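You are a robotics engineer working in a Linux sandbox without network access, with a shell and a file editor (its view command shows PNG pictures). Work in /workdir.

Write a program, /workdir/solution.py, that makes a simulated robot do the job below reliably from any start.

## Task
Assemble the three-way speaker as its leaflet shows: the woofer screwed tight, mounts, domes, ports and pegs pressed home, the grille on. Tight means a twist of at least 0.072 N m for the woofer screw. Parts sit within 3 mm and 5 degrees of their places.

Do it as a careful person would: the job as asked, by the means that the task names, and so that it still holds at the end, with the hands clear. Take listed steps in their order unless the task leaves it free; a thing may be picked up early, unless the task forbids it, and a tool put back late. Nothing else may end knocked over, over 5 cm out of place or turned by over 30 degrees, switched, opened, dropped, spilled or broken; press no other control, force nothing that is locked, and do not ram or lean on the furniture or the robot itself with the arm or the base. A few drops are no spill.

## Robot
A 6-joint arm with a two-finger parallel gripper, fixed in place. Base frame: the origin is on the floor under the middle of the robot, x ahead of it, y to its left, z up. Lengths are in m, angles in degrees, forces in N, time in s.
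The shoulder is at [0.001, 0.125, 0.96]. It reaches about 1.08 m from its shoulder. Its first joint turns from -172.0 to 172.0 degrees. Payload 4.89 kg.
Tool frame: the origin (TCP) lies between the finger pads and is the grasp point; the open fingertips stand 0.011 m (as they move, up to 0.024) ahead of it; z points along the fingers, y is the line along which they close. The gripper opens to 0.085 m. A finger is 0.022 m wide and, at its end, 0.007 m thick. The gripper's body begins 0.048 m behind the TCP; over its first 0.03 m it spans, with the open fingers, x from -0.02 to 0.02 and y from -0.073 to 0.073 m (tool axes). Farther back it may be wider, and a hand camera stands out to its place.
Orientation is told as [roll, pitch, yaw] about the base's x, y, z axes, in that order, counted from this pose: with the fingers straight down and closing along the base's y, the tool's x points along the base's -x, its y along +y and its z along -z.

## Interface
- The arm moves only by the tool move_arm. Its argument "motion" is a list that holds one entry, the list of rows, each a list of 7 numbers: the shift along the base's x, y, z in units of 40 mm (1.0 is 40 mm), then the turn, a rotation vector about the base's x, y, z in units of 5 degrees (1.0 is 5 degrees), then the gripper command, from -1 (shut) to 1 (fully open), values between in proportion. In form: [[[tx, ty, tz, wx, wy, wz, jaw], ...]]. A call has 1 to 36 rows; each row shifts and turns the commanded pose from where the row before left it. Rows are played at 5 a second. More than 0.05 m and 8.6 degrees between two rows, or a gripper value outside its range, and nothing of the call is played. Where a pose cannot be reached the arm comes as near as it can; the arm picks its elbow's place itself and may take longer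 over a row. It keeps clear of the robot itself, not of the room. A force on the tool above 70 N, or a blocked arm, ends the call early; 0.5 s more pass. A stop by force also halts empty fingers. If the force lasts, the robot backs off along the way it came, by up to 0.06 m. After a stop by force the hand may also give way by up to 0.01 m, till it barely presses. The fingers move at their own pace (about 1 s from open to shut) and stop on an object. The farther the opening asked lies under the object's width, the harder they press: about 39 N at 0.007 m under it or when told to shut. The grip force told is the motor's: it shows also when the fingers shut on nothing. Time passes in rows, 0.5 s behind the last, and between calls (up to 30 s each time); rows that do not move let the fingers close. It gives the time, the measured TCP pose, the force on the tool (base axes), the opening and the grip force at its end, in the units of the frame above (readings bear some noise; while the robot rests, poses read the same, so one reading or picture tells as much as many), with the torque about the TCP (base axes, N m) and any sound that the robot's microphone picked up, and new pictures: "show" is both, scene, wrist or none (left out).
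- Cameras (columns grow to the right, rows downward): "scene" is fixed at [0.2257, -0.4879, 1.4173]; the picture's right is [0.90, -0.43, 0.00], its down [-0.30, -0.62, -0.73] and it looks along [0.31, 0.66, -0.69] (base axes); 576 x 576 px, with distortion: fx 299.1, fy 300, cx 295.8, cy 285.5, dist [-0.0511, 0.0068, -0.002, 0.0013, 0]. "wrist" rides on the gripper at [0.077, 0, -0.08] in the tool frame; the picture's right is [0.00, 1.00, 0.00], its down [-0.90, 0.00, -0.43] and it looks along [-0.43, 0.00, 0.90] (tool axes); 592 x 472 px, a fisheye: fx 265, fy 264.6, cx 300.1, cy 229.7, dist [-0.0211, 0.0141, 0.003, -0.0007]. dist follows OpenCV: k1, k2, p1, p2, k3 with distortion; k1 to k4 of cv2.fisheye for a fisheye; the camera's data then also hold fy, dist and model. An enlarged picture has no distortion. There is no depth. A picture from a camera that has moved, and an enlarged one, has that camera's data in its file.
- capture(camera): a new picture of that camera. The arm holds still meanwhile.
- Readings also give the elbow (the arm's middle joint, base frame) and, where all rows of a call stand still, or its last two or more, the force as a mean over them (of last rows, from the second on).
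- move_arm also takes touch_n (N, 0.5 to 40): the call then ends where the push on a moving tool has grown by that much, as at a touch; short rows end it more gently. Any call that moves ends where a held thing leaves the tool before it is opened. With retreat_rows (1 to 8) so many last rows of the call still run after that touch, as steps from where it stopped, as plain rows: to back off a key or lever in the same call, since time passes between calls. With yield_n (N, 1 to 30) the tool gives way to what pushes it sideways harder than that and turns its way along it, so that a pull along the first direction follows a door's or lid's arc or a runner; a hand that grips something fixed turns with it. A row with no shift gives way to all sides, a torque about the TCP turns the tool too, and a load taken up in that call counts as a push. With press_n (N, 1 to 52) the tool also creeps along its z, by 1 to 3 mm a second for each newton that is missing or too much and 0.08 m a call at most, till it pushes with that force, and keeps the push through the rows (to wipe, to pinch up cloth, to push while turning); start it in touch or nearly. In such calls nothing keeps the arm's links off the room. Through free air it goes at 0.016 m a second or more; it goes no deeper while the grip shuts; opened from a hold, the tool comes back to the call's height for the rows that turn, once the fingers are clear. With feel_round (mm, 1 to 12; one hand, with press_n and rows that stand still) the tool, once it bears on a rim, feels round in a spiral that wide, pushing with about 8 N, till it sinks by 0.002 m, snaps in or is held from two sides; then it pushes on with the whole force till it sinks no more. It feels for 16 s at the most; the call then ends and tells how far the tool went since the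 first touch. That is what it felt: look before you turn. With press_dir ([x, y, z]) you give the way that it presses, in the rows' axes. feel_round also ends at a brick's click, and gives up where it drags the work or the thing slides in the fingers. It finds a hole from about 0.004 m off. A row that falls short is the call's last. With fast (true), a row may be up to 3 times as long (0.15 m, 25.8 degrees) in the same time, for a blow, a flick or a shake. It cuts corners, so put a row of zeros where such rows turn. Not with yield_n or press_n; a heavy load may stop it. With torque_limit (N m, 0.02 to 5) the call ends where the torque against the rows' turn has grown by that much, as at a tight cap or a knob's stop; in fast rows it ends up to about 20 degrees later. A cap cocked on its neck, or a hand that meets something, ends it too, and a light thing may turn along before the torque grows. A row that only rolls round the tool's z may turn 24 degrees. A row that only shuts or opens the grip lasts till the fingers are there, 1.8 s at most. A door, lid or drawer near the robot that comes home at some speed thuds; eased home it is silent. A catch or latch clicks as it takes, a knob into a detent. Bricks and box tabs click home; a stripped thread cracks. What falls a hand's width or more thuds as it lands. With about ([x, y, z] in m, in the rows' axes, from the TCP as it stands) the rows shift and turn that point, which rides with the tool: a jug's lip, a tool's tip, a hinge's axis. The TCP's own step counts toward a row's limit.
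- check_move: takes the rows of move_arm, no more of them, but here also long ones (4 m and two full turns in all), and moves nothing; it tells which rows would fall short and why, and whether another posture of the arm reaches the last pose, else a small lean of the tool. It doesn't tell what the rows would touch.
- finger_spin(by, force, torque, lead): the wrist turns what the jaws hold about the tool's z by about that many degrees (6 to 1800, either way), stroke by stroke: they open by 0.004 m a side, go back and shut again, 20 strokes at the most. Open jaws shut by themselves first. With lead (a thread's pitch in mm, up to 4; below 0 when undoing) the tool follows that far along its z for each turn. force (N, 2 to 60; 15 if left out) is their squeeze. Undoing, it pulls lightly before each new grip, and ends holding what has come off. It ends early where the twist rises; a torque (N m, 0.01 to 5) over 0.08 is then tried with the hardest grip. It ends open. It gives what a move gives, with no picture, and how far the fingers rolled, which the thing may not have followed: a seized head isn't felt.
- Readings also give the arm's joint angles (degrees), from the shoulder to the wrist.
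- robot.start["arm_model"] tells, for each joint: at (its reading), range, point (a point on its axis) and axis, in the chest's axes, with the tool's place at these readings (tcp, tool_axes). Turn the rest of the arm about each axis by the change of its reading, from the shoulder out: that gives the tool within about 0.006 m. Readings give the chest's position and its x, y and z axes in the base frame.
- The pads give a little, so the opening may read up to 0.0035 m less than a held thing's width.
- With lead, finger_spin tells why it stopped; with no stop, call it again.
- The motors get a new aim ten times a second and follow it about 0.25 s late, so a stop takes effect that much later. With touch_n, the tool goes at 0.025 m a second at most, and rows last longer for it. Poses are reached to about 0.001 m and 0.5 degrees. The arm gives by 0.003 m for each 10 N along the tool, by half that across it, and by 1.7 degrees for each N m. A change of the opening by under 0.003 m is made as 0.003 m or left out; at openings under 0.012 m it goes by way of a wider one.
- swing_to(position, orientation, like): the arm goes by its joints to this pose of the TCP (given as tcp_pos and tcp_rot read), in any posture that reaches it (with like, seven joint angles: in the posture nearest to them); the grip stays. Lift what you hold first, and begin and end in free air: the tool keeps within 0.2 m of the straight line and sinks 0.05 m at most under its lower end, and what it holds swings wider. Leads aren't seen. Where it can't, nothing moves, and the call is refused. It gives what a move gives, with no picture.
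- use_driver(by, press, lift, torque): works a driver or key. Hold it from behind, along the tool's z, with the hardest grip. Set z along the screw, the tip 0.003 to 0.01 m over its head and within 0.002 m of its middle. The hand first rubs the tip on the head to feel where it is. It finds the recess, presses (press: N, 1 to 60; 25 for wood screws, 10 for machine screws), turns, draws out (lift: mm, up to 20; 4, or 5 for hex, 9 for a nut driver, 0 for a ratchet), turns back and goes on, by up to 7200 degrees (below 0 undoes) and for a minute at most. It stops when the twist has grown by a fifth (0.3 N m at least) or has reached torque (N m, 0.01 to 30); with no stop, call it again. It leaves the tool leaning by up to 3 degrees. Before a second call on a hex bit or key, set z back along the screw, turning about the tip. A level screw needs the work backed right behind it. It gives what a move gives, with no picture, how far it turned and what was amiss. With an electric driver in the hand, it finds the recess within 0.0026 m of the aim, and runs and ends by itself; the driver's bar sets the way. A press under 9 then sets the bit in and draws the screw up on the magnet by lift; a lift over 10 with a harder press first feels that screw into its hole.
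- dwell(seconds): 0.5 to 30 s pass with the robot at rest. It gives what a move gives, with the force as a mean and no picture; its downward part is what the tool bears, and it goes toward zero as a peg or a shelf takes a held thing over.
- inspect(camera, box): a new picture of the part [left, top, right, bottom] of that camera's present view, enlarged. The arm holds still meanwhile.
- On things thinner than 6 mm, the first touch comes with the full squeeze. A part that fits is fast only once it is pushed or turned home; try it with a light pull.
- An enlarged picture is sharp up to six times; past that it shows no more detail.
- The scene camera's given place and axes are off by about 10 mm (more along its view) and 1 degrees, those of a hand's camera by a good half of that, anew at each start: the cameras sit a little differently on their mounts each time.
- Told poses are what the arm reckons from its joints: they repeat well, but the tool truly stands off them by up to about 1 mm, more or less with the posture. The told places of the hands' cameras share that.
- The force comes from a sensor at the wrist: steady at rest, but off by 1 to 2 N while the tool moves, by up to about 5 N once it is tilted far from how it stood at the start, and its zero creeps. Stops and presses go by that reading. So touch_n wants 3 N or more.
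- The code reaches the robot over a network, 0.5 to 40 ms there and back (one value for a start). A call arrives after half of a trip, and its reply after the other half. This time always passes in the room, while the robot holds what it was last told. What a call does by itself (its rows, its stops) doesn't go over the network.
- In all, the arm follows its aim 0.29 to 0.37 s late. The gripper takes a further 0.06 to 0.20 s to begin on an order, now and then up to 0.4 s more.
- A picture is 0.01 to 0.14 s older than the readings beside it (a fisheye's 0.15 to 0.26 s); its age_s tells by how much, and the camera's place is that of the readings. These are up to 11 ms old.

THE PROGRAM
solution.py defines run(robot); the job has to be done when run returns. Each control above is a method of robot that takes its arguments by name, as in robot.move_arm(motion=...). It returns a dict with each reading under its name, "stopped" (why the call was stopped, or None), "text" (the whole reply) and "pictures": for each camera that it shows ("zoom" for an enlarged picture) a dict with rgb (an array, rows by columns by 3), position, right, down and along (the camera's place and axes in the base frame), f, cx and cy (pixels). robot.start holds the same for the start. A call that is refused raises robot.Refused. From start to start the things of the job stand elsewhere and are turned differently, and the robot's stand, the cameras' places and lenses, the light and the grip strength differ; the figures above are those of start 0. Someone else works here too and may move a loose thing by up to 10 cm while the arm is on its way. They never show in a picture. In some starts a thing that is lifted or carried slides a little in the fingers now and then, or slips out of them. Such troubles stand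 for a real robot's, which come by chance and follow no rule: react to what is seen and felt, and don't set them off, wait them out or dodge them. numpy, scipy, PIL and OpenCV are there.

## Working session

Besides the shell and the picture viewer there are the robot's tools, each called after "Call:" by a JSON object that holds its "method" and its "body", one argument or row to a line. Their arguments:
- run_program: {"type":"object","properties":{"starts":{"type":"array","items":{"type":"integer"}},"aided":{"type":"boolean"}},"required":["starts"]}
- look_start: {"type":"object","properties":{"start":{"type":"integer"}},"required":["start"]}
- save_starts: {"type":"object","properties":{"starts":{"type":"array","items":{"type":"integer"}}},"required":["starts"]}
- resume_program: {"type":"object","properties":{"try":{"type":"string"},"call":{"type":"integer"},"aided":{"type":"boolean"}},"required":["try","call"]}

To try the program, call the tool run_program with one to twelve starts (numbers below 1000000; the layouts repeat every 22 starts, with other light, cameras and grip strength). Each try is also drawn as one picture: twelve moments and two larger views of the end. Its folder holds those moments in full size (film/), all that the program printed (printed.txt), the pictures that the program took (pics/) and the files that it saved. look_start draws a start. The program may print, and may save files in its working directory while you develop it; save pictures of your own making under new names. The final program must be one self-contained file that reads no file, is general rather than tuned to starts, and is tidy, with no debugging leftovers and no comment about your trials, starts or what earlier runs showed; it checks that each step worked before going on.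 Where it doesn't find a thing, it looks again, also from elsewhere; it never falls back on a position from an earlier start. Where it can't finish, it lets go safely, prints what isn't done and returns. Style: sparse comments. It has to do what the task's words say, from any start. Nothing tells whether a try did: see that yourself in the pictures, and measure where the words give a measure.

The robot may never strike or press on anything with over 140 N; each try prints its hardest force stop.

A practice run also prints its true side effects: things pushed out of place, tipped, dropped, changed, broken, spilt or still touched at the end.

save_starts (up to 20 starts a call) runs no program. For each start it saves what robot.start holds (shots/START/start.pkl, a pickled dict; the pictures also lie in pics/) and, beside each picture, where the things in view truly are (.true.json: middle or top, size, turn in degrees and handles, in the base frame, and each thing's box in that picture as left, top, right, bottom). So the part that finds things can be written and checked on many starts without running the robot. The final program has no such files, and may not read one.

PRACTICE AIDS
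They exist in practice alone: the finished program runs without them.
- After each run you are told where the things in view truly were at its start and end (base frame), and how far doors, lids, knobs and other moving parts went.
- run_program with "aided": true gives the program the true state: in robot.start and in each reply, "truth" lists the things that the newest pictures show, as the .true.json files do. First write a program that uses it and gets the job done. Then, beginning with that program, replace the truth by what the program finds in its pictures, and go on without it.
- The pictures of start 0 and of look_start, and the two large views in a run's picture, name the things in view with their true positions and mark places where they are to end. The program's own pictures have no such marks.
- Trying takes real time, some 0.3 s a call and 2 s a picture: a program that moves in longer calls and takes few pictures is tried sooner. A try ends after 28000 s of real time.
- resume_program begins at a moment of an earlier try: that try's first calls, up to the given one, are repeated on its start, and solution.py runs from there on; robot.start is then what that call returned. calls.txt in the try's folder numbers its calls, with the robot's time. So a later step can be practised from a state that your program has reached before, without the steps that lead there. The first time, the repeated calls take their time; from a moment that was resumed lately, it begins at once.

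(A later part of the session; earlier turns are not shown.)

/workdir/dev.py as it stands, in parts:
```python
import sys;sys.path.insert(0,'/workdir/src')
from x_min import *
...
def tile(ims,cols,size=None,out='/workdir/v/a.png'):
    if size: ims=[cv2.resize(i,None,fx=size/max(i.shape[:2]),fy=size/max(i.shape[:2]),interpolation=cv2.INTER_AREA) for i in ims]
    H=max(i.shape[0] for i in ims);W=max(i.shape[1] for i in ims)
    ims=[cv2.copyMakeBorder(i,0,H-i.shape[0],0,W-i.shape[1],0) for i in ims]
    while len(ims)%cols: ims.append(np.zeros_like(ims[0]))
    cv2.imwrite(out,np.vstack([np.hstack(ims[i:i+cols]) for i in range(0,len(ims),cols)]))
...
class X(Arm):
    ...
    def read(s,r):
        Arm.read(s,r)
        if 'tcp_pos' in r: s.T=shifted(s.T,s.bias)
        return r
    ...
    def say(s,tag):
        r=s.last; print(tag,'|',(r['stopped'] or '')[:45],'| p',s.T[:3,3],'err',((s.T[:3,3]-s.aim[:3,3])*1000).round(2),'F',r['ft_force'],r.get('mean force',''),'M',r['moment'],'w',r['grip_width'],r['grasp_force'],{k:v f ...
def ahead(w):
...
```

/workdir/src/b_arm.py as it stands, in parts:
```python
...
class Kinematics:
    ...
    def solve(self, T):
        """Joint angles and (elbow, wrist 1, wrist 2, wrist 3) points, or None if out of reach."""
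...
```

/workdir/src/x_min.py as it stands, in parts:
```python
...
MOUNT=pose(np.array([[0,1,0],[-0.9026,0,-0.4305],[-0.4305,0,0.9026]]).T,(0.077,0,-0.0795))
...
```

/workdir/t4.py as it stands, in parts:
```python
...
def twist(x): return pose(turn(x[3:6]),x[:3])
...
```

```bash
cd /workdir; mkdir -p old; cp src/*.py old/; sed -i 's#/workdir/src#/workdir/old#g' dev.py old/x_min.py; rm src/x_min.py
cat > src/a_base.py <<'E'
"""Assembles the three-way speaker: woofer, screws, mounts, domes, ports, pegs and grille, in that order."""
import math
from dataclasses import dataclass, field
from functools import cache, cached_property
from itertools import product

import cv2
import numpy as np
from scipy import ndimage
from scipy.cluster.vq import kmeans2
from scipy.optimize import least_squares
from scipy.spatial.transform import Rotation

UP = np.array([0.0, 0.0, 1.0])
FINGERS_DOWN = np.diag([-1.0, 1.0, -1.0])
MAX_OPENING = 0.085
BENCH_HEIGHT = 0.72
DEGREE = math.pi / 180


class Trouble(Exception):
    """A step that did not work out and may be tried again."""


# ---------------------------------------------------------------- geometry

def vec(*values):
    return np.array(values, float)


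def norm(v):
    return np.linalg.norm(v, axis=-1)


def unit(v):
    return v / np.maximum(norm(v), 1e-12)[..., None]


def dot(a, b):
    return (a * b).sum(-1)


def level(v):
    return v * vec(1, 1, 0)


def ramp(value, zero, one):
    return np.clip((value - zero) / (one - zero), 0, 1)


def turn(rotvec):
    return Rotation.from_rotvec(rotvec).as_matrix()


def rotvec_of(matrix):
    return Rotation.from_matrix(matrix).as_rotvec()


def heading(angle):
    return np.stack([np.cos(angle), np.sin(angle), np.zeros_like(angle)], -1)


def azimuth(v):
    return np.arctan2(v[..., 1], v[..., 0])


def wrap(angle, period=2 * math.pi):
    return (angle + period / 2) % period - period / 2


def angle_between(a, b):
    return np.arccos(np.clip(dot(unit(a), unit(b)), -1, 1))


def align(a, b):
    """The smallest rotation that takes direction a to direction b."""
    return turn(unit(np.cross(a, b)) * angle_between(a, b)[..., None])


def pose(rotation=np.eye(3), position=np.zeros(3)):
    T = np.zeros(np.broadcast_shapes(np.shape(rotation)[:-2], np.shape(position)[:-1]) + (4, 4))
    T[..., :3, :3], T[..., :3, 3], T[..., 3, 3] = rotation, position, 1
    return T


def spun(angle, position=np.zeros(3)):
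    return pose(turn(np.multiply.outer(angle, UP)), position)


def inverse(T):
    R = np.swapaxes(T[..., :3, :3], -1, -2)
    return pose(R, -(R @ T[..., :3, 3:])[..., 0])


def apply(T, points):
    """Points moved by one pose, or by each of many poses."""
    points = np.asarray(points, float)
    offset = T[..., None, :3, 3] if T.ndim > 2 and points.ndim > 1 else T[..., :3, 3]
    return points @ np.swapaxes(T[..., :3, :3], -1, -2) + offset


def shifted(T, offset):
    return pose(T[..., :3, :3], T[..., :3, 3] + offset)


def swivelled(T, rotation, pivot):
    return pose(rotation, pivot) @ shifted(T, -pivot)


def axes(z, x):
    """The rotation with this z axis and an x axis as near to the given one as can be."""
    z = unit(z)
    x = unit(x - z * dot(x, z)[..., None])
    return np.stack([x, np.cross(z, x), z], -1)


def between(A, B, shares):
    rotation = turn(np.multiply.outer(shares, rotvec_of(B[:3, :3] @ A[:3, :3].T))) @ A[:3, :3]
    return pose(rotation, A[:3, 3] + np.multiply.outer(shares, B[:3, 3] - A[:3, 3]))


def gap(A, B):
    cosine = ((A[..., :3, :3] * B[..., :3, :3]).sum((-1, -2)) - 1) / 2
    return norm(B[..., :3, 3] - A[..., :3, 3]), np.arccos(np.clip(cosine, -1, 1))


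def lookup(image, uv, border=0.0):
    """Bilinear samples of an image at pixel positions of any shape."""
    flat = np.clip(uv.reshape(-1, 2), -9, 9999).astype(np.float32)
    count = len(flat)
    flat = np.concatenate([flat, np.zeros((256 - count % 256, 2), np.float32)]).reshape(-1, 256, 2)
    values = cv2.remap(image, flat, None, cv2.INTER_LINEAR, borderValue=(border,) * 4)
    return values.reshape(-1, *image.shape[2:])[:count].reshape(uv.shape[:-1] + image.shape[2:])
E
cat > src/b_shapes.py <<'E'


# ---------------------------------------------------------------- shapes (drawn in mm, used in m)

CORNERS = [(1, 1), (-1, 1), (-1, -1), (1, -1)]


def circle(x, y, z, radius, count=None, span=(0, 2 * math.pi)):
    count = count or int(np.clip(radius * 2.2, 14, 56))
    angles = span[0] + (np.arange(count) + 0.5) / count * (span[1] - span[0])
    return (vec(x, y, z) + radius * heading(angles)) / 1000, heading(angles + math.pi / 2)


def stroke(a, b, count):
    shares = (np.arange(count)[:, None] + 0.5) / count
    return (a + shares * (b - a)) / 1000, np.tile(unit(b - a), (count, 1))


def rectangle(x, y, z, half_x, half_y, pitch=10, rounding=0):
    centres = [vec(x + sx * (half_x - rounding), y + sy * (half_y - rounding), z) for sx, sy in CORNERS]
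    curves = []
    for k, (a, b) in enumerate(zip(centres, centres[1:] + centres[:1])):
        start, end = k * math.pi / 2, (k + 1) * math.pi / 2
        out = rounding * heading(end)
        curves.append(stroke(a + out, b + out, max(2, int(math.dist(a, b) / pitch))))
        if rounding:
            curves.append(circle(*a, rounding, 6, (start, end)))
    return curves


def joined(curves):
    return tuple(np.vstack(part) for part in zip(*curves))


class Section:
    """The signed distance from a polygon with holes."""
    RIM = 4

    def __init__(self, outline, holes=(), cell=0.05):
        self.low, self.high, self.cell = outline.min(0) - self.RIM, outline.max(0) + self.RIM, cell
        solid = np.zeros(((self.high - self.low) / cell).astype(int)[::-1] + 2, np.uint8)
        for polygon, value in [(outline, 1)] + [(hole, 0) for hole in holes]:
            cv2.fillPoly(solid, [np.round((polygon - self.low) / cell).astype(np.int32)], value)
        outer, inner = (cv2.distanceTransform(mask, cv2.DIST_L2, 5) for mask in (1 - solid, solid))
        self.field = (outer - np.maximum(inner - 1, 0)) * np.float32(cell / 1000)

    def distance(self, spots):
        held = np.clip(spots * 1000, self.low, self.high)
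        beyond = norm(spots - held / 1000)
        near = lookup(self.field, (held - self.low) / self.cell)
        return np.where(beyond > 1e-9, np.hypot(near, beyond) * 0.3 + (near + beyond) * 0.7, near)


class Shape:
    middle, radius, symmetry = np.zeros(3), 0.0, 0

    def distance(self, points):
        raise NotImplementedError

    def unhidden(self, points, eye):
        rays = unit(eye - points)
        nearest = dot(self.middle - points, rays)
        first = np.maximum(nearest - self.radius, 0)
        steps = first[:, None] + np.maximum(nearest + self.radius - first, 0)[:, None] * np.linspace(0, 1, 40) ** 1.5
        return self.distance(points[:, None] + steps[..., None] * rays[:, None]).min(1) > -0.00015

    @cached_property
    def skin(self):
        """Points spread over the surface."""
        pitch = min(self.radius / 7, 0.007)
        span = np.arange(-self.radius, self.radius, pitch)
        points = self.middle + np.stack(np.meshgrid(span, span, span), -1).reshape(-1, 3)
        points = points[np.abs(self.distance(points) - 0.1 * pitch) < 0.6 * pitch]
        for _ in range(3):
            slope = np.stack([self.distance(points + e) - self.distance(points - e) for e in np.eye(3) * 3e-4], -1)
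            points = points - unit(slope) * self.distance(points)[:, None]
        return points[np.abs(self.distance(points)) < 3e-4]


class Lathe(Shape):
    """A turned part, z up as it is fitted. The profile runs (radius, height) up the outside, down the inside."""

    def __init__(self, *profile):
        self.profile = np.array(profile, float)
        self.width, self.height = self.profile.max(0) * (0.002, 0.001)
        self.middle, self.radius = UP * self.height / 2, math.hypot(self.width, self.height) / 2
        self.section = Section(np.where(self.profile[:, :1] > 0, self.profile, self.profile - (9, 0)))

    def distance(self, points):
        return self.section.distance(np.stack([norm(points[..., :2]), points[..., 2]], -1))

    def outline(self, eye):
        curves, pitch = [], self.radius * 1000 / 22
        out, bearing = norm(eye[:2]) * 1000 + 1e-6, azimuth(eye)
        for before, here, after in zip(np.roll(self.profile, 1, 0), self.profile, np.roll(self.profile, -1, 0)):
            if here[0] == 0:
                continue
            entry, leave = unit(here - before), unit(after - here)
            if entry[0] * leave[1] - entry[1] * leave[0] > 0.6:
                curves.append(circle(0, 0, here[1], here[0], int(np.clip(5 * here[0] / pitch, 14, 72))))
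            if leave[1] > 0.1:
                cosine = (here[0] + leave[0] / leave[1] * (eye[2] * 1000 - here[1])) / out
                for side in (1, -1) if abs(cosine) < 1 else ():
                    way = heading(bearing + side * math.acos(cosine))
                    count = int(math.dist(here, after) / pitch) + 1
                    curves.append(stroke(way * here[0] + UP * here[1], way * after[0] + UP * after[1], count))
        points, tangents = joined(curves)
        keep = self.unhidden(points, eye)
        return points[keep], tangents[keep]

    def lying(self):
        """The pose in which it lies on its side, its top toward +x."""
        solid = np.vstack([self.profile, self.profile * (-1, 1)]) / 1000
        rises = np.arange(-30, 30, 0.2) * DEGREE
        drops = ((self.middle[2] - solid[:, 1]) * np.sin(rises)[:, None] + solid[:, 0] * np.cos(rises)[:, None]).max(1)
        rotation = turn(vec(0, math.pi / 2 - rises[drops.argmin()], 0))
        return pose(rotation, UP * drops.min() - rotation @ self.middle)


class Board(Shape):
    """A plate with round holes and slots, its origin in the middle of its underside."""

    def __init__(self, size, holes=(), slots=(), rounding=0, symmetry=2):
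        length, width, height = size
        self.width, self.height, self.symmetry = width / 1000, height / 1000, symmetry
        self.middle, self.radius = UP * self.height / 2, norm(vec(*size)) / 2000

        def drawn(pitch, count):
            return ([joined(rectangle(0, 0, height, length / 2, width / 2, pitch, rounding))]
                    + [circle(x, y, height, radius, count) for x, y, radius in holes]
                    + [joined(rectangle(x, y, height, *half, pitch)) for x, y, *half in slots])

        self.curves = joined(drawn(length / 28, None))
        polygons = [points[:, :2] * 1000 for points, _ in drawn(0.4, 90)]
        self.section = Section(cv2.convexHull(polygons[0].astype(np.float32))[:, 0], polygons[1:], 0.2)

    def distance(self, points):
        across, along = self.section.distance(points[..., :2]), np.abs(points[..., 2] - self.middle[2]) - self.middle[2]
        return np.hypot(np.maximum(across, 0), np.maximum(along, 0)) + np.minimum(np.maximum(across, along), 0)

    def outline(self, eye):
        return self.curves


class Woofer(Shape):
    middle, radius, width, height, symmetry = UP * 0.035, 0.065, 0.093, 0.066, 4
    SEAT, FACE = 0.0435, 0.0475
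    HOLES = np.array([(0.037 * sx, 0.037 * sy, 0.0475) for sx, sy in CORNERS])

    def __init__(self):
        self.body = Lathe((0, 0), (30, 0), (30, 20), (37, 43.5), (30, 43.5), (10, 38), (10, 57), (8.7, 61.5), (5, 65),
                          (0, 66))
        self.frame = Board((94, 94, 4), [(37 * sx, 37 * sy, 2.75) for sx, sy in CORNERS] + [(0, 0, 30.2)], rounding=11)

    def distance(self, points):
        return np.minimum(self.frame.distance(points - UP * self.SEAT), self.body.distance(points))

    def outline(self, eye):
        points, tangents = self.frame.curves
        keep = self.unhidden(points + UP * self.SEAT, eye)
        return points[keep] + UP * self.SEAT, tangents[keep]
E
cat > src/c_vision.py <<'E'


# ---------------------------------------------------------------- pictures and outline fitting

def told_camera(picture):
    return pose(axes(vec(*picture["along"]), vec(*picture["right"])), picture["position"])


def chroma(rgb):
    red, green, blue = cv2.split(np.log(cv2.GaussianBlur(rgb.astype(np.float32), (0, 0), 0.8) + 8))
    return green - red, green - blue


def mat_tint(pictures):
    """The chroma that the green mat has in one camera's pictures."""
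    a, b = (np.concatenate([c.ravel() for c in part]) for part in zip(*(chroma(p["rgb"]) for p in pictures)))
    green = (a + b > 0.24) & (a > 0.09) & (b > 0.04)
    return (float(np.median(a[green])), float(np.median(b[green]))) if green.mean() > 0.01 else (0.19, 0.16)


class View:
    """A picture, the pose of its camera, and the part of it that is not hidden."""

    def __init__(self, picture, tint, correction=np.eye(4)):
        self.rgb, self.tint = np.asarray(picture["rgb"]), tint
        self.told = told_camera(picture)
        self.camera = self.told @ correction
        self.focal = vec(picture["f"], picture.get("fy", picture["f"]))
        self.centre = vec(picture["cx"], picture["cy"])
        self.model, self.dist = picture.get("model"), picture.get("dist")
        self.clear = np.pad(np.ones(np.array(self.rgb.shape[:2]) - 6, np.uint8), 3)
        if self.model == "fisheye":
            rows, columns = np.indices(self.clear.shape)
            self.clear[np.hypot(columns - self.centre[0], rows - self.centre[1]) > 1.06 * self.focal[0]] = 0
        self.slopes = {}

    @property
    def eye(self):
        return self.camera[:3, 3]

    def project(self, points, camera=None):
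        local = apply(inverse(self.camera if camera is None else camera), points)
        xy = local[..., :2] / np.maximum(local[..., 2:], 1e-4)
        if self.model == "fisheye":
            radius = np.maximum(norm(xy), 1e-9)[..., None]
            theta = np.arctan(radius)
            xy = xy / radius * theta * np.polyval([*self.dist[::-1], 1], theta ** 2)
        elif self.model == "radial":
            k1, k2, p1, p2, k3 = self.dist
            x, y = xy[..., 0], xy[..., 1]
            r2 = np.minimum(x * x + y * y, 4)
            gain = np.polyval([k3, k2, k1, 1], r2)
            xy = np.stack([x * gain + 2 * p1 * x * y + p2 * (r2 + 2 * x * x),
                           y * gain + p1 * (r2 + 2 * y * y) + 2 * p2 * x * y], -1)
        return np.clip(xy * self.focal + self.centre, -5000, 5000)

    def sees(self, points):
        return lookup(self.clear, self.project(points)) > 0

    def pixel_size(self, point):
        local = apply(inverse(self.camera), point)
        return (norm(local) if self.model == "fisheye" else max(local[2], 1e-3)) / self.focal[0]

    def cover(self, image, points, value):
        cv2.fillConvexPoly(image, cv2.convexHull(np.round(self.project(points)).astype(np.int32)), value)

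    def colour(self, name):
        """How much each pixel looks like this material, from 0 to 1."""
        a, b = (channel - offset for channel, offset in zip(chroma(self.rgb), self.tint))
        if name == "mat":
            return ramp(np.hypot(a, b), 0.1, 0.06)
        if name == "grey":
            return ramp(a, -0.04, -0.11) * ramp(a, -0.33, -0.27) * ramp(b, 0.05, -0.02)
        if name == "brass":
            return ramp(b, 0.25, 0.6)
        if name == "walnut":
            return ramp(a, -0.3, -0.44) * ramp(b, 0.3, 0.2)
        return ramp(a, -0.2, -0.28) * ramp(b, 0.03, 0.1)

    def slope(self, blur):
        """Derivatives along the columns and rows of brightness and two colour differences."""
        if blur not in self.slopes:
            rgb = cv2.GaussianBlur(self.rgb.astype(np.float32), (0, 0), blur)
            light = rgb.mean(2)
            scale = 260 / (light + 40)
            tones = np.dstack([130 * np.log(light + 40), (rgb[..., 0] - rgb[..., 1]) * scale,
                               (rgb[..., 2] - rgb[..., 1]) * scale * 0.6])
            self.slopes[blur] = [(cv2.Scharr(tones, -1, *order, scale=blur) / 2).astype(np.int16)
                                 for order in ((1, 0), (0, 1))]
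        return self.slopes[blur]


class Edges:
    """The picture's edges along the normals of a model's outline."""

    def __init__(self, view, shape, T, reach, occluders=()):
        points, tangents = shape.outline(apply(inverse(T), view.eye))
        points, tangents = apply(T, points), tangents @ T[:3, :3].T
        keep = view.sees(points)
        for other in occluders:
            keep[keep] = other.unhidden(points[keep], view.eye)
        self.view, self.points = view, points[keep]
        self.uv = view.project(self.points)
        self.normals = unit(view.project(self.points + 1e-4 * tangents[keep]) - self.uv)[:, ::-1] * vec(1, -1)
        self.step = 0.5 if reach < 12 else 1.0
        half = int(reach / self.step) + 2
        self.offsets = np.arange(-half, half + 1) * self.step
        spots = self.uv[:, None] + self.offsets[:, None] * self.normals[:, None]
        dx, dy = (lookup(d, spots) / 16 for d in view.slope(0.8 if reach < 12 else 1.2))
        nx, ny = self.normals[:, 0, None, None], self.normals[:, 1, None, None]
        self.strength = norm(dx * nx + dy * ny)
        peak = self.strength >= ndimage.maximum_filter1d(self.strength, 5, axis=1)
        peak[:, [0, -1]] = False
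        clean = np.maximum(self.strength - norm(dy * nx - dx * ny) - 1, 0) * peak * lookup(view.clear, spots)
        self.weight = clean / (clean + 4)

    def rates(self, twists, pivot):
        """Pixels along the normals for a unit of each twist."""
        moves = twists[:, None, :3] + np.cross(twists[:, None, 3:], self.points - pivot)
        return dot(self.view.project(self.points + 1e-3 * moves) - self.uv, self.normals).T * 1e3

    def agreement(self, shifts, width):
        table = ndimage.gaussian_filter1d(self.weight, width / self.step, axis=1, mode="constant")
        table = np.minimum(table * 2.5 * width / self.step,
                           ndimage.maximum_filter1d(self.weight, int(4 * width / self.step) | 1, axis=1))
        table[:, [0, -1]] = 0
        index = np.clip((shifts - self.offsets[0]) / self.step + 0.5, 0, len(self.offsets) - 1).astype(int)
        return np.take_along_axis(table, index, 1).sum(0)

    def nearest(self, width):
        """For each outline point, the offset of the likeliest edge and its weight."""
        score = self.weight * np.exp(-0.5 * (self.offsets / width) ** 2)
        best, rows = score[:, 1:-1].argmax(1) + 1, np.arange(len(score))
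        a, b, c = (self.strength[rows, best + k] for k in (-1, 0, 1))
        fraction = np.clip(0.5 * (a - c) / np.minimum(a - 2 * b + c, -1e-6), -0.5, 0.5)
        return self.offsets[best] + fraction * self.step, self.weight[rows, best]


def freedoms(slides=(), turns=()):
    """Twists, each scaled to its expected size: slides in metres, turns in radians."""
    return np.array([np.r_[s, 0, 0, 0] for s in slides] + [np.r_[0, 0, 0, t] for t in turns], float)


def on_plane(slide, spin, rise, turns=()):
    return freedoms(np.diag([slide, slide, rise]), [UP * spin, *turns])


def twisted(T, twist, pivot):
    return shifted(swivelled(T, turn(twist[3:]), pivot), twist[:3])


def fit(shape, T, views, twists, occluders=(), pivot=None):
    """The pose near T at which the shape's outline lies on the pictures' edges, and the share that does."""
    pivot = apply(T, shape.middle) if pivot is None else pivot
    extent = norm(norm(twists[:, :3]) + shape.radius * norm(twists[:, 3:]))
    pixel = min((view.pixel_size(pivot) for view in views), default=1.0)
    random = np.random.default_rng(0)
    state = np.zeros(len(twists))

    def survey(reach):
        now = twisted(T, state @ twists, pivot)
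        found = [Edges(view, shape, now, reach, occluders) for view in views]
        found = [edges for edges in found if len(edges.points)]
        return found, [edges.rates(twists, pivot + state @ twists[:, :3]) for edges in found]

    spread = 1.0
    while spread * extent / pixel > 1.2:
        found, rates = survey(min(2.5 * spread * extent / pixel + 2, 150))
        if not found:
            return T, 0.0
        guesses, scatter = np.zeros((1, len(twists))), spread
        for _ in range(3):
            guesses = np.repeat(guesses, 1200 // len(guesses), 0)
            guesses = guesses + scatter * random.normal(size=guesses.shape)
            width = max(0.16 * scatter * extent / pixel, 0.8)
            score = sum(edges.agreement(rate @ guesses.T, width) for edges, rate in zip(found, rates))
            score = score - 0.004 * score.max() * ((state + guesses) ** 2).sum(1)
            guesses, scatter = guesses[np.argsort(-score)[:20]], scatter * 0.4
        state += guesses[0]
        spread *= 0.2
    for width in (2.0, 1.5, 1.2, 1.0):
        found, rates = survey(4)
        if not found:
            return T, 0.0
        offsets, weights = (np.concatenate(x) for x in zip(*(edges.nearest(width) for edges in found)))
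        rate, change = np.vstack(rates), np.zeros(len(twists))
        for _ in range(4):
            trust = weights / (1 + ((offsets - rate @ change) / (0.6 * width)) ** 2)
            change = np.linalg.solve(rate.T @ (rate * trust[:, None]) + 4 * np.eye(len(twists)),
                                     rate.T @ (trust * offsets) - 4 * state)
        state += change
    hits = (weights > 0.2) & (np.abs(offsets - rate @ change) < max(1.2, 0.00025 / pixel))
    return twisted(T, state @ twists, pivot), hits.sum() / max(len(hits), 40)


def calibrate(views, shape, T):
    """The error of the hand camera's told pose, and the true pose of a level shape seen from several sides."""
    matches = []
    for view in views:
        seen, quality = fit(shape, T, [view], freedoms(np.eye(3) * 0.012, np.eye(3) * 0.015))
        if quality > 0.5:
            edges = Edges(view, shape, seen, 4)
            offsets, weights = edges.nearest(1.0)
            matches.append((view, apply(inverse(seen), edges.points), edges.uv + offsets[:, None] * edges.normals,
                            edges.normals * (weights * (np.abs(offsets) < 1.5))[:, None]))
    if len(matches) < 4:
        raise Trouble("the cabinet was not seen from enough sides")

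    def unpack(x):
        return pose(turn(x[3:6]), x[:3]), twisted(T, np.r_[x[6:9], 0, 0, x[9]], T[:3, 3])

    def errors(x):
        correction, place = unpack(x)
        return np.concatenate([dot(view.project(apply(place, points), view.told @ correction) - uv, normals)
                               for view, points, uv, normals in matches])

    rough = least_squares(errors, np.zeros(10), x_scale=0.001).x
    return unpack(least_squares(errors, rough, x_scale=0.001, loss="soft_l1", f_scale=0.3).x)
E
python3 - <<'E'
import pickle
s=pickle.load(open('/workdir/data/1/start.pkl','rb'))
print({k:v for k,v in s.items() if k not in('truth','text')})
E
```

```text
{'stopped': None, 'time': 0.0, 'tcp_pos': [0.5847, 0.2475, 1.0507], 'tcp_rot': [0.0, 0.0, 0.0], 'ft_force': [0.0, 0.0, 0.0], 'moment': [0.0, 0.0, 0.0], 'grip_width': 0.0851, 'grasp_force': 0.0, 'joint angles': [11.9, 11.1, 0.0, 91.4, 102.4, 90.0, 11.9], 'elbow': [0.1379, 0.0239, 1.377], 'chest position': [-0.0, 0.0, 0.96], 'chest axes': [[1.0, 0.0, 0.0], [0.0, 1.0, 0.0], [0.0, 0.0, 1.0]], 'arm_model': {'at': [11.9, 11.07, 0.0, 91.37, 102.44, 89.99, 11.89], 'range': [[-170.0, 170.0], [-95.0, 112.0], [0.0, 0.0], [2.0, 164.0], [-66.0, 273.0], [-170.0, 170.0], [-175.0, 175.0]], 'point': [[0.06, 0.0, 0.0], [0.0316, 0.135, 0.0], [0.0316, 0.135, 0.0], [0.1384, 0.0237, 0.4171], [0.513, 0.1026, 0.3326], [0.4868, 0.2269, 0.3326], [0.5847, 0.2475, 0.2326]], 'axis': [[0.0, 0.0, 1.0], [-0.2061, 0.9785, 0.0], [0.0, 0.0, 0.0], [-0.2061, 0.9785, 0.0], [0.2061, -0.9785, 0.0], [-0.9785, -0.2061, 0.0], [0.0, 0.0002, -1.0]], 'slides': [False, False, False, False, False, False, False], 'tcp': [0.5847, 0.2475, 0.0906], 'tool_axes': [[-1.0, -0.0001, 0.0], [-0.0001, 1.0, 0.0002], [0.0, 0.0002, -1.0]]}}
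```

```bash
cd /workdir; cat > t14.py <<'E'
from dev import *
for s in range(0,22,2):
    recs=[p for p in pickle.load(open(f'data/{s}/recs.pkl','rb')) if 'T' in p]
    A=np.vstack([np.hstack([p['T'][:3,:3],np.eye(3)]) for p in recs]); b=np.concatenate([p['position']-p['T'][:3,3] for p in recs])
    x=np.linalg.lstsq(A,b,rcond=None)[0]
    R=np.array([rotvec_of(p['T'][:3,:3].T@told_camera(p)[:3,:3]@MOUNT[:3,:3].T) for p in recs])
    e=np.array([p['T'][:3,3]-p['aim'][:3,3] for p in recs])
    print(s,(x*1000).round(2),(np.std(A@x-b)*1000).round(2),np.degrees(R.mean(0)).round(2),np.degrees(R.std(0)).round(2),(e.mean(0)*1000).round(2),(e.std(0)*1000).round(2))
E
python3 t14.py
```

```text
0 [ 76.89   0.02 -79.88   0.04  -0.71  -0.53] 0.16 [-0.03  0.02  0.09] [0.04 0.03 0.03] [ 0.01 -0.13 -0.13] [0.29 0.32 0.32]
2 [ 76.94  -0.04 -79.92   0.59  -0.3   -0.51] 0.16 [-0.   -0.01 -0.01] [0.05 0.08 0.03] [-0.18  0.05  0.58] [0.36 0.34 0.43]
4 [ 77.07   0.05 -80.39   0.27   0.62  -0.95] 0.16 [ 0.01  0.   -0.05] [0.05 0.08 0.04] [-0.07 -0.47  0.44] [0.28 0.38 0.31]
6 [ 76.87   0.01 -79.81  -0.29  -0.61  -0.36] 0.16 [-0.    0.02  0.02] [0.04 0.08 0.03] [-0.19  0.08 -0.14] [0.22 0.3  0.31]
8 [ 76.82   0.05 -79.73   0.39   0.27  -0.22] 0.17 [ 0.02  0.02 -0.04] [0.03 0.03 0.03] [-0.55  0.08 -0.58] [0.34 0.3  0.33]
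10 [ 76.85  -0.   -79.61   0.19  -0.69  -0.24] 0.15 [ 0.    0.03 -0.01] [0.04 0.05 0.03] [ 0.17 -0.06  0.15] [0.37 0.36 0.23]
12 [ 76.94   0.01 -80.18  -0.7    0.44  -0.82] 0.18 [-0.03  0.02  0.04] [0.05 0.07 0.03] [ 0.44 -0.33  0.14] [0.32 0.27 0.24]
14 [ 76.93   0.01 -80.05   0.65  -0.24  -0.59] 0.17 [-0.01  0.03  0.06] [0.07 0.05 0.04] [-0.   -0.34 -0.18] [0.32 0.34 0.29]
16 [ 76.85   0.02 -80.03   0.64   0.32  -0.62] 0.15 [-0.02  0.02  0.06] [0.04 0.04 0.03] [ 0.25 -0.18 -0.18] [0.38 0.32 0.29]
18 [ 77.02   0.02 -80.21   0.83  -0.02  -0.83] 0.14 [ 0.    0.04 -0.  ] [0.06 0.04 0.02] [-0.08  0.08 -0.  ] [0.36 0.36 0.23]
20 [ 76.85   0.03 -79.71  -0.54   0.21  -0.22] 0.17 [ 0.03  0.01 -0.05] [0.04 0.04 0.03] [-0.45  0.16  0.18] [0.36 0.27 0.35]
```

```bash
cd /workdir; cat > src/d_kit.py <<'E'


# ---------------------------------------------------------------- the kit

@dataclass(eq=False)
class Kind:
    name: str
    shape: Shape
    colour: str
    count: int = 1
    seats: list = ()            # where it ends up, in mm in the cabinet's frame
    travel: float = 0.0         # from the mouth of its hole to its seat
    release: tuple = ()         # how far above its seat it may be let go, best first
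    grips: tuple = ()           # (height along its axis, width there)
    straddle: tuple = ()        # (height, opening) at which the fingertips bear on it

    @cached_property
    def rests(self):
        """The poses in which it can rest on a level surface; the first is how it is laid out."""
        if not isinstance(self.shape, Lathe):
            return [pose()]
        lying, inverted = self.shape.lying(), pose(FINGERS_DOWN, UP * self.shape.height)
        return [lying, pose(), inverted] if self.shape.height > self.shape.width else [pose(), lying, inverted]


def cup(body, flange, bore, height):
    return Lathe((0, 0), (body - 1, 0), (body, 1), (body, height - 6), (flange, height - 6), (flange, height),
                 (bore, height), (bore, 3), (0, 3))


def dome(body, flange, recess, height):
    return Lathe((0, 0), (body - 1, 0), (body, 1), (body, height - 8), (flange, height - 8), (flange, height - 1),
                 (flange - 1, height), (recess, height), (recess - 1.5, height - 1.5), (0, height - 1.5))


def block(length, pitch, radius):
    return Board((length, 36, 20), [(pitch * (k - 1.5), 0, radius) for k in range(4)])


PEG_HOLES = [(126 * sx, 66 * sy) for sx, sy in CORNERS]
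SCREW_HOLES = [(-62 + 37 * sx, 37 * sy) for sx, sy in CORNERS]
PORT_HOLES = [(68, 49), (68, -49)]
CABINET_HOLES = ([(x, y, 4.1) for x, y in PEG_HOLES] + [(x, y, 2.5) for x, y in SCREW_HOLES]
                 + [(x, y, 13.1) for x, y in PORT_HOLES] + [(-62, 0, 38.2), (24, 0, 26.1), (100, 0, 18.1)])

CABINET = Kind("cabinet", Board((280, 160, 76), CABINET_HOLES, symmetry=1), "wood")
BLOCKS = [Kind("peg block", block(170, 42, 4.4), "wood"), Kind("screw block", block(140, 34, 2.8), "wood")]
WOOFER = Kind("woofer", Woofer(), "grey", 1, [(-62, 0, 32.5)], 0.0435, (0.0,), [(0.056, 0.02)])
SCREW = Kind("screw", Lathe((0, 0), (1.8, 0), (2.4, 0.6), (2.4, 16), (4.5, 16), (4.5, 18.9), (3.3, 20.1), (0, 20.1)),
             "grey", 4, [(x, y, 64) for x, y in SCREW_HOLES], 0.016, (0.0085, 0.0105), [(0.0172, 0.009)])
MOUNTS = [Kind("midrange mount", cup(26, 30, 23, 40), "grey", 1, [(24, 0, 42)], 0.034, (0.003, 0.012),
               [(0.038, 0.06)], (0.040, 0.042)),
          Kind("tweeter mount", cup(18, 22, 15, 30), "grey", 1, [(100, 0, 52)], 0.024, (0.003, 0.012),
               [(0.028, 0.044)], (0.030, 0.028))]
DOMES = [Kind("midrange dome", dome(22.5, 28, 17, 34), "grey", 1, [(24, 0, 56)], 0.026, (0.003, 0.012),
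              [(0.031, 0.056)], (0.034, 0.037)),
         Kind("tweeter dome", dome(14.5, 20, 12, 24), "grey", 1, [(100, 0, 66)], 0.016, (0.003, 0.008),
              [(0.021, 0.04)], (0.024, 0.025))]
PORT = Kind("port", Lathe((10, 0), (12, 0), (13, 1), (13, 45), (17.5, 45), (17.5, 53), (10, 53)), "grey", 2,
            [(x, y, 31) for x, y in PORT_HOLES], 0.045, (0.003, 0.012, 0.022), [(0.049, 0.035)], (0.053, 0.02))
PEG = Kind("peg", Lathe((0, 0), (3.1, 0), (3.9, 0.8), (3.9, 10), (6.9, 10), (6.9, 40), (2.9, 40), (2.9, 48), (1.2, 51),
                        (0, 51)),
           "brass", 4, [(x, y, 66) for x, y in PEG_HOLES], 0.010, (0.003,), [(0.026, 0.0138), (0.034, 0.0138)],
           (0.040, 0.0085))
GRILLE = Kind("grille", Board((280, 160, 10), [(x, y, 3.3) for x, y in PEG_HOLES],
                              [(0, 29.3 * k, 112, 10.3) for k in range(-2, 3)]),
              "walnut", 1, [(0, 0, 106)], 0.011, (0.0,))
PARTS = [WOOFER, SCREW, *MOUNTS, *DOMES, PORT, PEG, GRILLE]


@dataclass(eq=False)
class Thing:
    kind: Kind
    T: np.ndarray
    seat: np.ndarray = None     # its seat in the cabinet's frame, once it is in its hole
    views: list = field(default_factory=list)

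    @property
    def centre(self):
        return apply(self.T, self.kind.shape.middle)

    @property
    def skin(self):
        return apply(self.T, self.kind.shape.skin)

    @property
    def lying(self):
        return abs(self.T[2, 2]) < 0.7

    def distance(self, points):
        return self.kind.shape.distance(apply(inverse(self.T), points))

    def unhidden(self, points, eye):
        ray = unit(eye - points)
        keep = norm(np.cross(self.centre - points, ray)) > self.kind.shape.radius
        if not keep.all():
            keep[~keep] = self.kind.shape.unhidden(apply(inverse(self.T), points[~keep]), apply(inverse(self.T), eye))
        return keep
E
cat > src/e_arm.py <<'E'


# ---------------------------------------------------------------- the robot's own shape

CAMERA_MOUNT = pose(axes(vec(-0.4305, 0, 0.9026), vec(0, 1, 0)), vec(0.077, 0, -0.08))
PAD_WIDTH, PAD_THICKNESS = 0.022, 0.0075


def fingertip(opening):
    """How far the fingertips stand ahead of the TCP."""
    return np.interp(opening, [0, 0.012, 0.02, 0.04, 0.06, 0.085], [0.0241, 0.0244, 0.0242, 0.0225, 0.0189, 0.0111])


@cache
def hand_balls(opening):
    """Centres and radii, in the tool's frame, of balls that fill the fingers and the hand."""
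    half, tip = opening * 500, fingertip(opening) * 1000
    pad = [(x, y, 0, 0) for x in (-11, -5.5, 0, 5.5, 11) for y in (0, 7.5)]
    pad += [(x, y, -z, 0) for x in (-11, 11) for y in (0, 7.5) for z in (5, 10, 16, 24)]
    pad += [(x, 3.75, -z, 3.75) for x in (-7.2, 0, 7.2) for z in (3.75, 9, 15, 22, 30)]
    joint = [(x, y, -z, 7.5) for x in (-7, 7) for y, z in ((9, 25), (14, 33), (19, 40), (25, 48))]
    finger = np.array(pad + joint) + (0, half, tip, 0)
    links = [np.linspace((x, half + 7, tip - 46, 9), (x, 13, -78, 9), 3) for x in (-12, 12)]
    links.append(np.linspace((0, half + 24, tip - 54, 14), (0, max(54, 44 + half / 2.2), -82, 14), 3))
    side = np.vstack([finger, *links])
    palm = [(0, y, z, 23) for y in (-22, 0, 22) for z in (-68, -88)]
    body = [(0, 0, -z, 42) for z in (118, 145, 172, 200)] + [(79, 0, -96, 23), (52, 0, -106, 12), (-35, 0, -97, 25)]
    balls = np.vstack([side, side * (1, -1, 1, 1), palm, body]) / 1000
    return balls[:, :3], balls[:, 3]


def hide_hand(view, opening):
    tool = view.told @ inverse(CAMERA_MOUNT)
    points, radii = hand_balls(round(opening, 4))
    cube = np.array(list(product((-1, 1), repeat=3)))
    boxes = apply(tool, points)[:, None] + (0.85 * radii[:, None, None] + 0.0015) * cube @ tool[:3, :3].T
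    in_pad = radii < 0.004
    for side in (1, -1):
        view.cover(view.clear, boxes[(radii == 0) & (points[:, 1] * side > 0)].reshape(-1, 3), 0)
        view.cover(view.clear, boxes[~in_pad & (radii < 0.015) & (points[:, 1] * side > 0)
                                     & (points[:, 2] > -0.1)].reshape(-1, 3), 0)
    view.cover(view.clear, apply(tool, cube * (0.022, 0.075, 0.03) + (0, 0, -0.076)), 0)


class Kinematics:
    LIMITS = np.array([[-168, 168], [-93, 110], [14, 158], [-62, 268], [15, 165], [-171, 171]]) * DEGREE
    BALL_RADII = np.repeat([0.052, 0.05, 0.05, 0.052, 0.06], [2, 3, 3, 6, 1])

    def __init__(self, start):
        model = start["arm_model"]
        points, spindles = np.array(model["point"]), np.array(model["axis"])
        across = unit(spindles[1])
        self.base = points[0] + np.array(start["chest position"])
        self.upper = norm(np.cross(points[3] - points[1], across))
        self.fore = norm(np.cross(points[4] - points[3], across))
        self.offset = (points[5] - points[0]) @ across
        self.link = abs((points[6] - points[5]) @ spindles[5])
        self.hand = abs((np.array(model["tcp"]) - points[5]) @ spindles[6])

    def solve(self, T):
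        """Joint angles for tool poses, and which of the poses can be reached."""
        x, z = T[..., :3, 0], T[..., :3, 2]
        wrist = T[..., :3, 3] - self.hand * z - self.base
        radius = np.maximum(norm(wrist[..., :2]), self.offset)
        q1 = wrap(azimuth(wrist) - np.arcsin(self.offset / radius))
        out, across = heading(q1), heading(q1 + math.pi / 2)
        link = unit(np.cross(z, across))
        a, h = dot(wrist - self.link * link, out), (wrist - self.link * link)[..., 2]
        bend = np.clip((a * a + h * h - self.upper ** 2 - self.fore ** 2) / (2 * self.upper * self.fore), -1, 1)
        q3 = np.arccos(bend)
        q2 = np.arctan2(a, h) - np.arctan2(self.fore * np.sin(q3), self.upper + self.fore * bend)
        q4 = q2 + q3 + np.arctan2(link[..., 2], dot(link, out))
        q6 = np.arctan2(dot(np.cross(x, link), z), -dot(link, x))
        joints = np.stack([q1, q2, q3, q4, angle_between(z, across), q6], -1)
        within = (joints > self.LIMITS[:, 0]) & (joints < self.LIMITS[:, 1])
        return joints, within.all(-1) & (radius > 0.3)

    def chain(self, joints):
        q1, q2, q3, q4, q5, q6 = np.moveaxis(joints[..., None], -2, 0)
        out, across = heading(q1[..., 0]), heading(q1[..., 0] + math.pi / 2)
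        upper, fore, link = (out * np.sin(a) + UP * np.cos(a) for a in (q2, q2 + q3, q2 + q3 - q4 + math.pi / 2))
        z = np.cross(across, link) * np.sin(q5) + across * np.cos(q5)
        elbow = self.base + self.upper * upper
        first = elbow + self.fore * fore
        second = first + self.offset * across
        third = second + self.link * link
        x = -link * np.cos(q6) - np.cross(z, link) * np.sin(q6)
        return pose(axes(z, x), third + self.hand * z), (elbow, first, second, third), (across, link, z)

    def forward(self, joints):
        return self.chain(joints)[0]

    def balls(self, joints):
        """Centres of balls that fill the wrist and the forearm."""
        _, (elbow, first, second, third), (across, link, z) = self.chain(joints)
        centres = [third - 0.015 * z, third + 0.03 * z, second - 0.015 * link, second + 0.02 * link,
                   second + 0.055 * link, first - 0.015 * across, first + 0.03 * across, first + 0.08 * across]
        return np.stack(centres + [first + (elbow - first) * k / 7 for k in range(1, 8)], -2)
E
cat > src/f_bench.py <<'E'


# ---------------------------------------------------------------- what is on the bench

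def grid(xs, ys, zs):
    return np.stack(np.meshgrid(xs, ys, zs, indexing="ij"), -1)


@cache
def templates(kind, rest):
    """The cell size, the height of the outline, and (yaw, kernel) of a kind seen from above."""
    shape, T = kind.shape, kind.rests[rest]
    lying = abs(T[2, 2]) < 0.7
    cell, margin = np.clip(shape.radius / 12, 0.001, 0.004), max(0.003, 0.1 * min(shape.width, 0.1))
    span = np.arange(-int((shape.radius + margin) / cell), int((shape.radius + margin) / cell) + 1) * cell
    skin, middle = apply(T, shape.skin), apply(T, shape.middle)
    spread = norm(skin[:, :2] - middle[:2])
    height = middle[2] if lying else skin[spread > 0.85 * spread.max(), 2].max()
    period, steps = (2 * math.pi, 20) if lying else (2 * math.pi / max(shape.symmetry, 1), 1)
    if shape.symmetry:
        steps = int(period * shape.radius / 0.018) + 1
    points, kernels = grid(span, span, np.linspace(0, skin[:, 2].max() - 0.001, 12)), []
    for yaw in np.arange(steps) * period / steps:
        distance = shape.distance(apply(inverse(spun(yaw) @ shifted(T, -level(middle))), points)).min(-1)
        inside, around = distance <= 0.0002, (distance > cell / 2) & (distance < margin + cell / 2)
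        kernels.append((yaw, (inside / inside.sum() - around / around.sum()).astype(np.float32)))
    return cell, height, kernels


def sightings(kind, rest, view, support):
    """(score, pose) of the places where a picture looks like this kind resting on the support."""
    cell, height, kernels = templates(kind, rest)
    below = view.eye[2] - support(view.eye[None])[0]
    middle = view.eye + view.camera[:3, 2] * below / max(-view.camera[2, 2], 0.4)
    if view.pixel_size(middle) > kind.shape.width / 7:
        return []
    extent = min(400 * view.pixel_size(middle), 0.9)
    span = np.arange(-extent, extent, cell)
    spots = grid(middle[0] + span, middle[1] + span, [0.0])[:, :, 0]
    spots[..., 2] = support(spots)
    image = lookup(view.colour(kind.colour) * view.clear, view.project(spots + UP * height))
    if image.sum() < 0.3 * (kernels[0][1] > 0).sum():
        return []
    scores = np.array([cv2.filter2D(image, -1, kernel, borderType=cv2.BORDER_CONSTANT) for _, kernel in kernels])
    best, which = scores.max(0), scores.argmax(0)
    peaks = np.argwhere((best > 0.3) & (best >= ndimage.maximum_filter(best, len(kernels[0][1]) // 3 | 1)))
    T = shifted(kind.rests[rest], -level(apply(kind.rests[rest], kind.shape.middle)))
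    return [(best[i, j], spun(kernels[which[i, j]][0], spots[i, j]) @ T) for i, j in peaks]


def find_cabinet(views):
    """The cabinet's pose, at whatever height the bench is."""
    found = []
    for view, height in product(views, np.arange(0.6, 0.9, 0.03)):
        seen = sightings(CABINET, 0, view, lambda spots: np.full(spots.shape[:-1], height))
        found += [(score, T, view) for score, T in seen]
    fits = []
    for score, T, view in sorted(found, key=lambda entry: -entry[0])[:8]:
        for half_turn in (0, math.pi):
            fits.append(fit(CABINET.shape, T @ spun(half_turn), [view], on_plane(0.01, 0.05, 0.02)))
    T, quality = max(fits, key=lambda entry: entry[1], default=(None, 0))
    return T if quality > 0.45 else None


class Bench:
    """The bench top, the things on it that are recognised, and the space that the others may fill."""
    CELL, SPAN, TALLEST = 0.006, 0.78, 0.33

    def __init__(self, cabinet, base, views):
        self.cabinet, self.things, self.base = cabinet, [cabinet], base
        span = np.arange(-0.9, 0.9, 0.01)
        spots = grid(cabinet.T[0, 3] + span, cabinet.T[1, 3] + span, [self.top])[:, :, 0]
        votes = sum(lookup(view.colour("mat") * view.clear, view.project(spots)) for view in views)
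        labels, _ = ndimage.label(ndimage.binary_opening(votes > 1.5, np.ones((3, 3))))
        mat = spots[labels == np.bincount(labels[labels > 0]).argmax()]
        corners = cv2.boxPoints(cv2.minAreaRect(mat[:, :2].astype(np.float32)))
        along = max(corners[1] - corners[0], corners[2] - corners[1], key=norm)
        back = unit(vec(-along[1], along[0], 0))
        back *= np.sign(back @ (cabinet.centre - base))
        front, rear = np.percentile((mat - cabinet.T[:3, 3]) @ back, [0.1, 99.9])
        self.frame = pose(axes(UP, np.cross(back, UP)), cabinet.T[:3, 3] + back * front)
        self.depth = rear - front
        self.origin = vec(-self.SPAN, -0.06, 0)
        self.voxels = grid(*(np.arange(low, high, self.CELL) for low, high in
                             zip(self.origin, (self.SPAN, self.depth + 0.03, self.TALLEST + 0.06))))
        self.field = None

    @property
    def top(self):
        return self.cabinet.T[2, 3]

    def holds(self, points, margin=0.0):
        local = apply(inverse(self.frame), points)
        return (local[..., 1] > margin) & (local[..., 1] < self.depth - margin) & (np.abs(local[..., 0]) < self.SPAN)

    def spots(self, pitch, margin=0.0):
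        """A grid over the bench top."""
        local = grid(np.arange(-self.SPAN, self.SPAN, pitch), np.arange(margin, self.depth - margin, pitch), [0.0])
        return apply(self.frame, local.reshape(-1, 3))

    def loose(self, kind):
        return [thing for thing in self.things if thing.kind is kind and thing.seat is None]

    def board_under(self, points, skip=None):
        """The height of the bench, or of the board, under these points."""
        heights = np.full(points.shape[:-1], self.top)
        for thing in self.things:
            if isinstance(thing.kind.shape, Board) and thing is not skip:
                over = (np.abs(apply(inverse(thing.T), points)[..., :2]) < thing.kind.shape.half).all(-1)
                heights[over] = np.maximum(heights[over], thing.T[2, 3] + thing.kind.shape.height)
        return heights

    def carve(self, views):
        """Keeps as clutter the space through which no picture shows the mat or a recognised thing."""
        points = apply(self.frame, self.voxels.reshape(-1, 3))
        left = np.flatnonzero(self.voxels[..., 2].ravel() < self.TALLEST)
        balance = np.zeros(len(points), np.int8)
        for view in views:
            known = np.zeros(view.clear.shape, np.float32)
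            for thing in sorted(self.things, key=lambda thing: thing.centre[2]):
                if view.sees(thing.skin).any():
                    view.cover(known, thing.skin, float(thing.skin[:, 2].max()))
            mat = cv2.erode((view.colour("mat") > 0.5).astype(np.uint8), np.ones((2, 2), np.uint8))
            layers = np.dstack([view.clear, mat, cv2.dilate(known, np.ones((5, 5), np.uint8))]).astype(np.float32)
            here = points[left]
            clear, mat, known = lookup(layers, np.round(view.project(here))).T
            landing = view.eye + (here - view.eye) * ((view.eye[2] - self.top) / (view.eye[2] - here[:, 2:] + 1e-9))
            seen = (clear > 0) & (here[:, 2] < view.eye[2])
            told = seen & (apply(inverse(self.frame), landing)[:, 1] > 0.015)
            balance[left] += np.where(known > 0, -1 * (here[:, 2] > known), 1).astype(np.int8) * told
            left = left[~(seen & (mat > 0) & self.holds(landing, -0.02))]
        filled = np.zeros(len(points), bool)
        filled[left] = balance[left] >= 2
        labels, _ = ndimage.label(filled.reshape(self.voxels.shape[:3]))
        self.filled = (labels > 0) & (np.bincount(labels.ravel()) >= 8)[labels]
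        self.filled |= self.voxels[..., 1] > self.depth
        self.measure_clutter()

    def measure_clutter(self):
        self.field = ((ndimage.distance_transform_edt(~self.filled) - 0.5) * self.CELL).astype(np.float32)

    def clearance(self, points, radii, skip=(), cap=0.02):
        """For each row of balls, the least gap to the clutter and the things; the bench top is left out."""
        index = (apply(inverse(self.frame), points).reshape(-1, 3) - self.origin) / self.CELL
        gaps = ndimage.map_coordinates(self.field, index.T, order=1, mode="nearest")
        radii = np.broadcast_to(radii, points.shape[:-1]).ravel()
        gaps = np.minimum(gaps + np.maximum(-index[:, 1], 0) * self.CELL - radii, cap)
        flat = points.reshape(-1, 3)
        low = np.flatnonzero(flat[:, 2] - radii < self.top + 0.14)
        spots, reach = flat[low].astype(np.float32), (radii[low] + cap).astype(np.float32)
        for thing in self.things:
            if thing not in skip:
                offsets = spots - thing.centre.astype(np.float32)
                near = low[np.einsum("ij,ij->i", offsets, offsets) < (reach + thing.kind.shape.radius) ** 2]
                gaps[near] = np.minimum(gaps[near], thing.distance(flat[near]) - radii[near])
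        return gaps.reshape(points.shape[:-1]).min(-1)

    def best_views(self, thing, views, count=3):
        others = [other for other in self.things if other is not thing]
        probes = thing.skin[::max(len(thing.kind.shape.skin) // 24, 1)]
        ranked = []
        for view in views:
            shown = view.sees(probes)
            for other in others if shown.any() else ():
                shown &= other.unhidden(probes + UP * 0.002, view.eye)
            if shown.mean() > 0.4:
                ranked.append((view.pixel_size(thing.centre) / shown.mean() ** 2, len(ranked), view))
        return [view for cost, _, view in sorted(ranked)[:count] if cost < 3 * min(ranked)[0]]

    def refit(self, thing, views, slide, spin=0.15, either_way=False):
        """Fits a resting thing to the pictures; gives its pose and the share of its outline that was found."""
        shape, T = thing.kind.shape, thing.T
        others = [other for other in self.things if other is not thing and (
            norm(other.centre - thing.centre) < other.kind.shape.radius + shape.radius + 0.06)]
        raised = thing.lying and self.board_under(thing.skin, thing).max() > self.top + 0.005
        pitch = [unit(np.cross(UP, T[:3, 2])) * (0.6 * spin if raised else 0.01)] if thing.lying else []
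        spin = spin * min(1.0, 0.04 / shape.radius) if thing.lying or shape.symmetry else 1e-6
        twists = on_plane(slide, spin, 1.2 * slide if raised else 0.0005, pitch)
        starts = [T, swivelled(T, turn(UP * math.pi), thing.centre)] if either_way and thing.lying else [T]
        return max((fit(shape, start, views, twists, others) for start in starts), key=lambda entry: entry[1])

    def overlaps(self, thing):
        return any((other.distance(thing.skin) < -0.002).mean() > 0.12 or norm(other.centre - thing.centre) < 0.006
                   for other in self.things if other is not thing
                   and norm(other.centre - thing.centre) < other.kind.shape.radius + thing.kind.shape.radius)

    def missing(self, kind):
        return kind.count - sum(thing.kind is kind for thing in self.things)

    def detect(self, kinds, views, rest=0, least=0.45):
        """Adds the best matches of these kinds to the things, as far as any are missing."""
        found = []
        for kind in kinds:
            if not self.missing(kind) or rest >= len(kind.rests):
                continue
            tried = []
            seen = [entry for view in views for entry in sightings(kind, rest, view, self.board_under)]
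            for score, T in sorted(seen, key=lambda entry: -entry[0]):
                thing = Thing(kind, T)
                if (len(tried) > 2 * self.missing(kind) + 5 or not self.holds(thing.centre) or self.overlaps(thing)
                        or any(norm(thing.centre - centre) < 0.7 * kind.shape.radius for centre in tried)):
                    continue
                tried.append(thing.centre)
                thing.views = self.best_views(thing, views)
                thing.T, quality = self.refit(thing, thing.views, 0.003 + 0.02 * kind.shape.radius, either_way=True)
                thing.note=(round(float(score),2),round(float(quality),2),len(thing.views))
                if quality > least:
                    found.append((score + quality, thing))
        self.rejected=getattr(self,'rejected',[])
        for _, thing in sorted(found, key=lambda entry: -entry[0]):
            if self.missing(thing.kind) and not self.overlaps(thing):
                self.things.append(thing)
            elif not self.overlaps(thing): self.rejected.append(thing)
E
python3 - <<'E'
import re
p='/workdir/src/b_shapes.py'; s=open(p).read()
s=s.replace("        self.middle, self.radius = UP * self.height / 2, norm(vec(*size)) / 2000\n","        self.middle, self.radius, self.half = UP * self.height / 2, norm(vec(*size)) / 2000, vec(length, width) / 2000\n")
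open(p,'w').write(s)
p='/workdir/src/a_base.py'; s=open(p).read()
s=s.replace("BENCH_HEIGHT = 0.72\n","")
open(p,'w').write(s)
E
cat > lib.py <<'E'
import glob,pickle,time,sys
for _f in sorted(glob.glob('/workdir/src/[a-w]_*.py')): exec(compile(open(_f).read(),_f,'exec'))
np.set_printoptions(precision=4,suppress=True,linewidth=200)
NAMES={'cabinet':'three-way cabinet','woofer':'square woofer','grille':'slatted grille','midrange dome':'dome midrange','tweeter dome':'dome tweeter','port':'bass port','peg':'grille peg','screw':'woofer screw'}
def L(s,n): return pickle.load(open(f'/workdir/data/{s}/{n}.pkl','rb'))
def draw(view,things,scale=1):
    im=cv2.resize(view.rgb[...,::-1].copy(),None,fx=scale,fy=scale,interpolation=cv2.INTER_CUBIC)
    for t in things:
        P,_=t.kind.shape.outline(apply(inverse(t.T),view.eye))
        for u in (view.project(apply(t.T,P))+.5)*scale-.5: cv2.circle(im,(int(u[0]*8),int(u[1]*8)),6,(255,0,255),-1,cv2.LINE_AA,3)
    return im
def tile(ims,cols,size=None,out='/workdir/v/a.png'):
    if size: ims=[cv2.resize(i,None,fx=size/max(i.shape[:2]),fy=size/max(i.shape[:2]),interpolation=cv2.INTER_AREA) for i in ims]
    H=max(i.shape[0] for i in ims);W=max(i.shape[1] for i in ims)
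    ims=[cv2.copyMakeBorder(i,0,H-i.shape[0],0,W-i.shape[1],0) for i in ims]
    while len(ims)%cols: ims.append(np.zeros_like(ims[0]))
    cv2.imwrite(out,np.vstack([np.hstack(ims[i:i+cols]) for i in range(0,len(ims),cols)]))
def load_views(s):
    recs=L(s,'recs'); E,C=L(s,'cal'); tint=mat_tint([p for p in recs if p['tag']=='calwide'])
    V={}
    for p in recs[2:]:
        v=View(p,tint,E); hide_hand(v,.085); V.setdefault(p['tag'],[]).append(v)
    return V,shifted(C,-UP*.076)
E
cat > t15.py <<'E'
from lib import *
for s in range(22):
    recs=L(s,'recs'); c=[t for t in L(s,'truth') if t['name']=='three-way cabinet'][0]
    t0=time.time(); out=[]
    vs=[View(p,mat_tint([p])) for p in recs[:2]]; hide_hand(vs[1],.085)
    for v in ([vs[0]],[vs[1]]):
        T=find_cabinet(v)
        out.append(None if T is None else (((T[:3,3]-vec(*c['centre'][:2],.72))*1000).round(0),round(wrap(azimuth(T[:3,0])-c['yaw']*DEGREE)/DEGREE,1),round(fit(CABINET.shape,T,v,on_plane(.001,.001,.001))[1],2)))
    print(s,out,round(time.time()-t0,1))
E
python3 t15.py
```

```text
Traceback (most recent call last):
  File "/workdir/t15.py", line 1, in <module>
    from lib import *
  File "/workdir/lib.py", line 2, in <module>
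    for _f in sorted(glob.glob('/workdir/src/[a-w]_*.py')): exec(compile(open(_f).read(),_f,'exec'))
                                                            ~~~~^^^^^^^^^^^^^^^^^^^^^^^^^^^^^^^^^^^^
  File "/workdir/src/d_parts.py", line 53, in <module>
    "cabinet": Board((280, 160, 76), [circle(x, y, 0, r) for x, y, r in CABINET_HOLES]),
               ~~~~~^^^^^^^^^^^^^^^^^^^^^^^^^^^^^^^^^^^^^^^^^^^^^^^^^^^^^^^^^^^^^^^^^^^
  File "/workdir/src/b_shapes.py", line 133, in __init__
    self.curves = joined(drawn(length / 28, None))
                         ~~~~~^^^^^^^^^^^^^^^^^^^
  File "/workdir/src/b_shapes.py", line 130, in drawn
    + [circle(x, y, height, radius, count) for x, y, radius in holes]
                                               ^^^^^^^^^^^^
ValueError: not enough values to unpack (expected 3, got 2)
```

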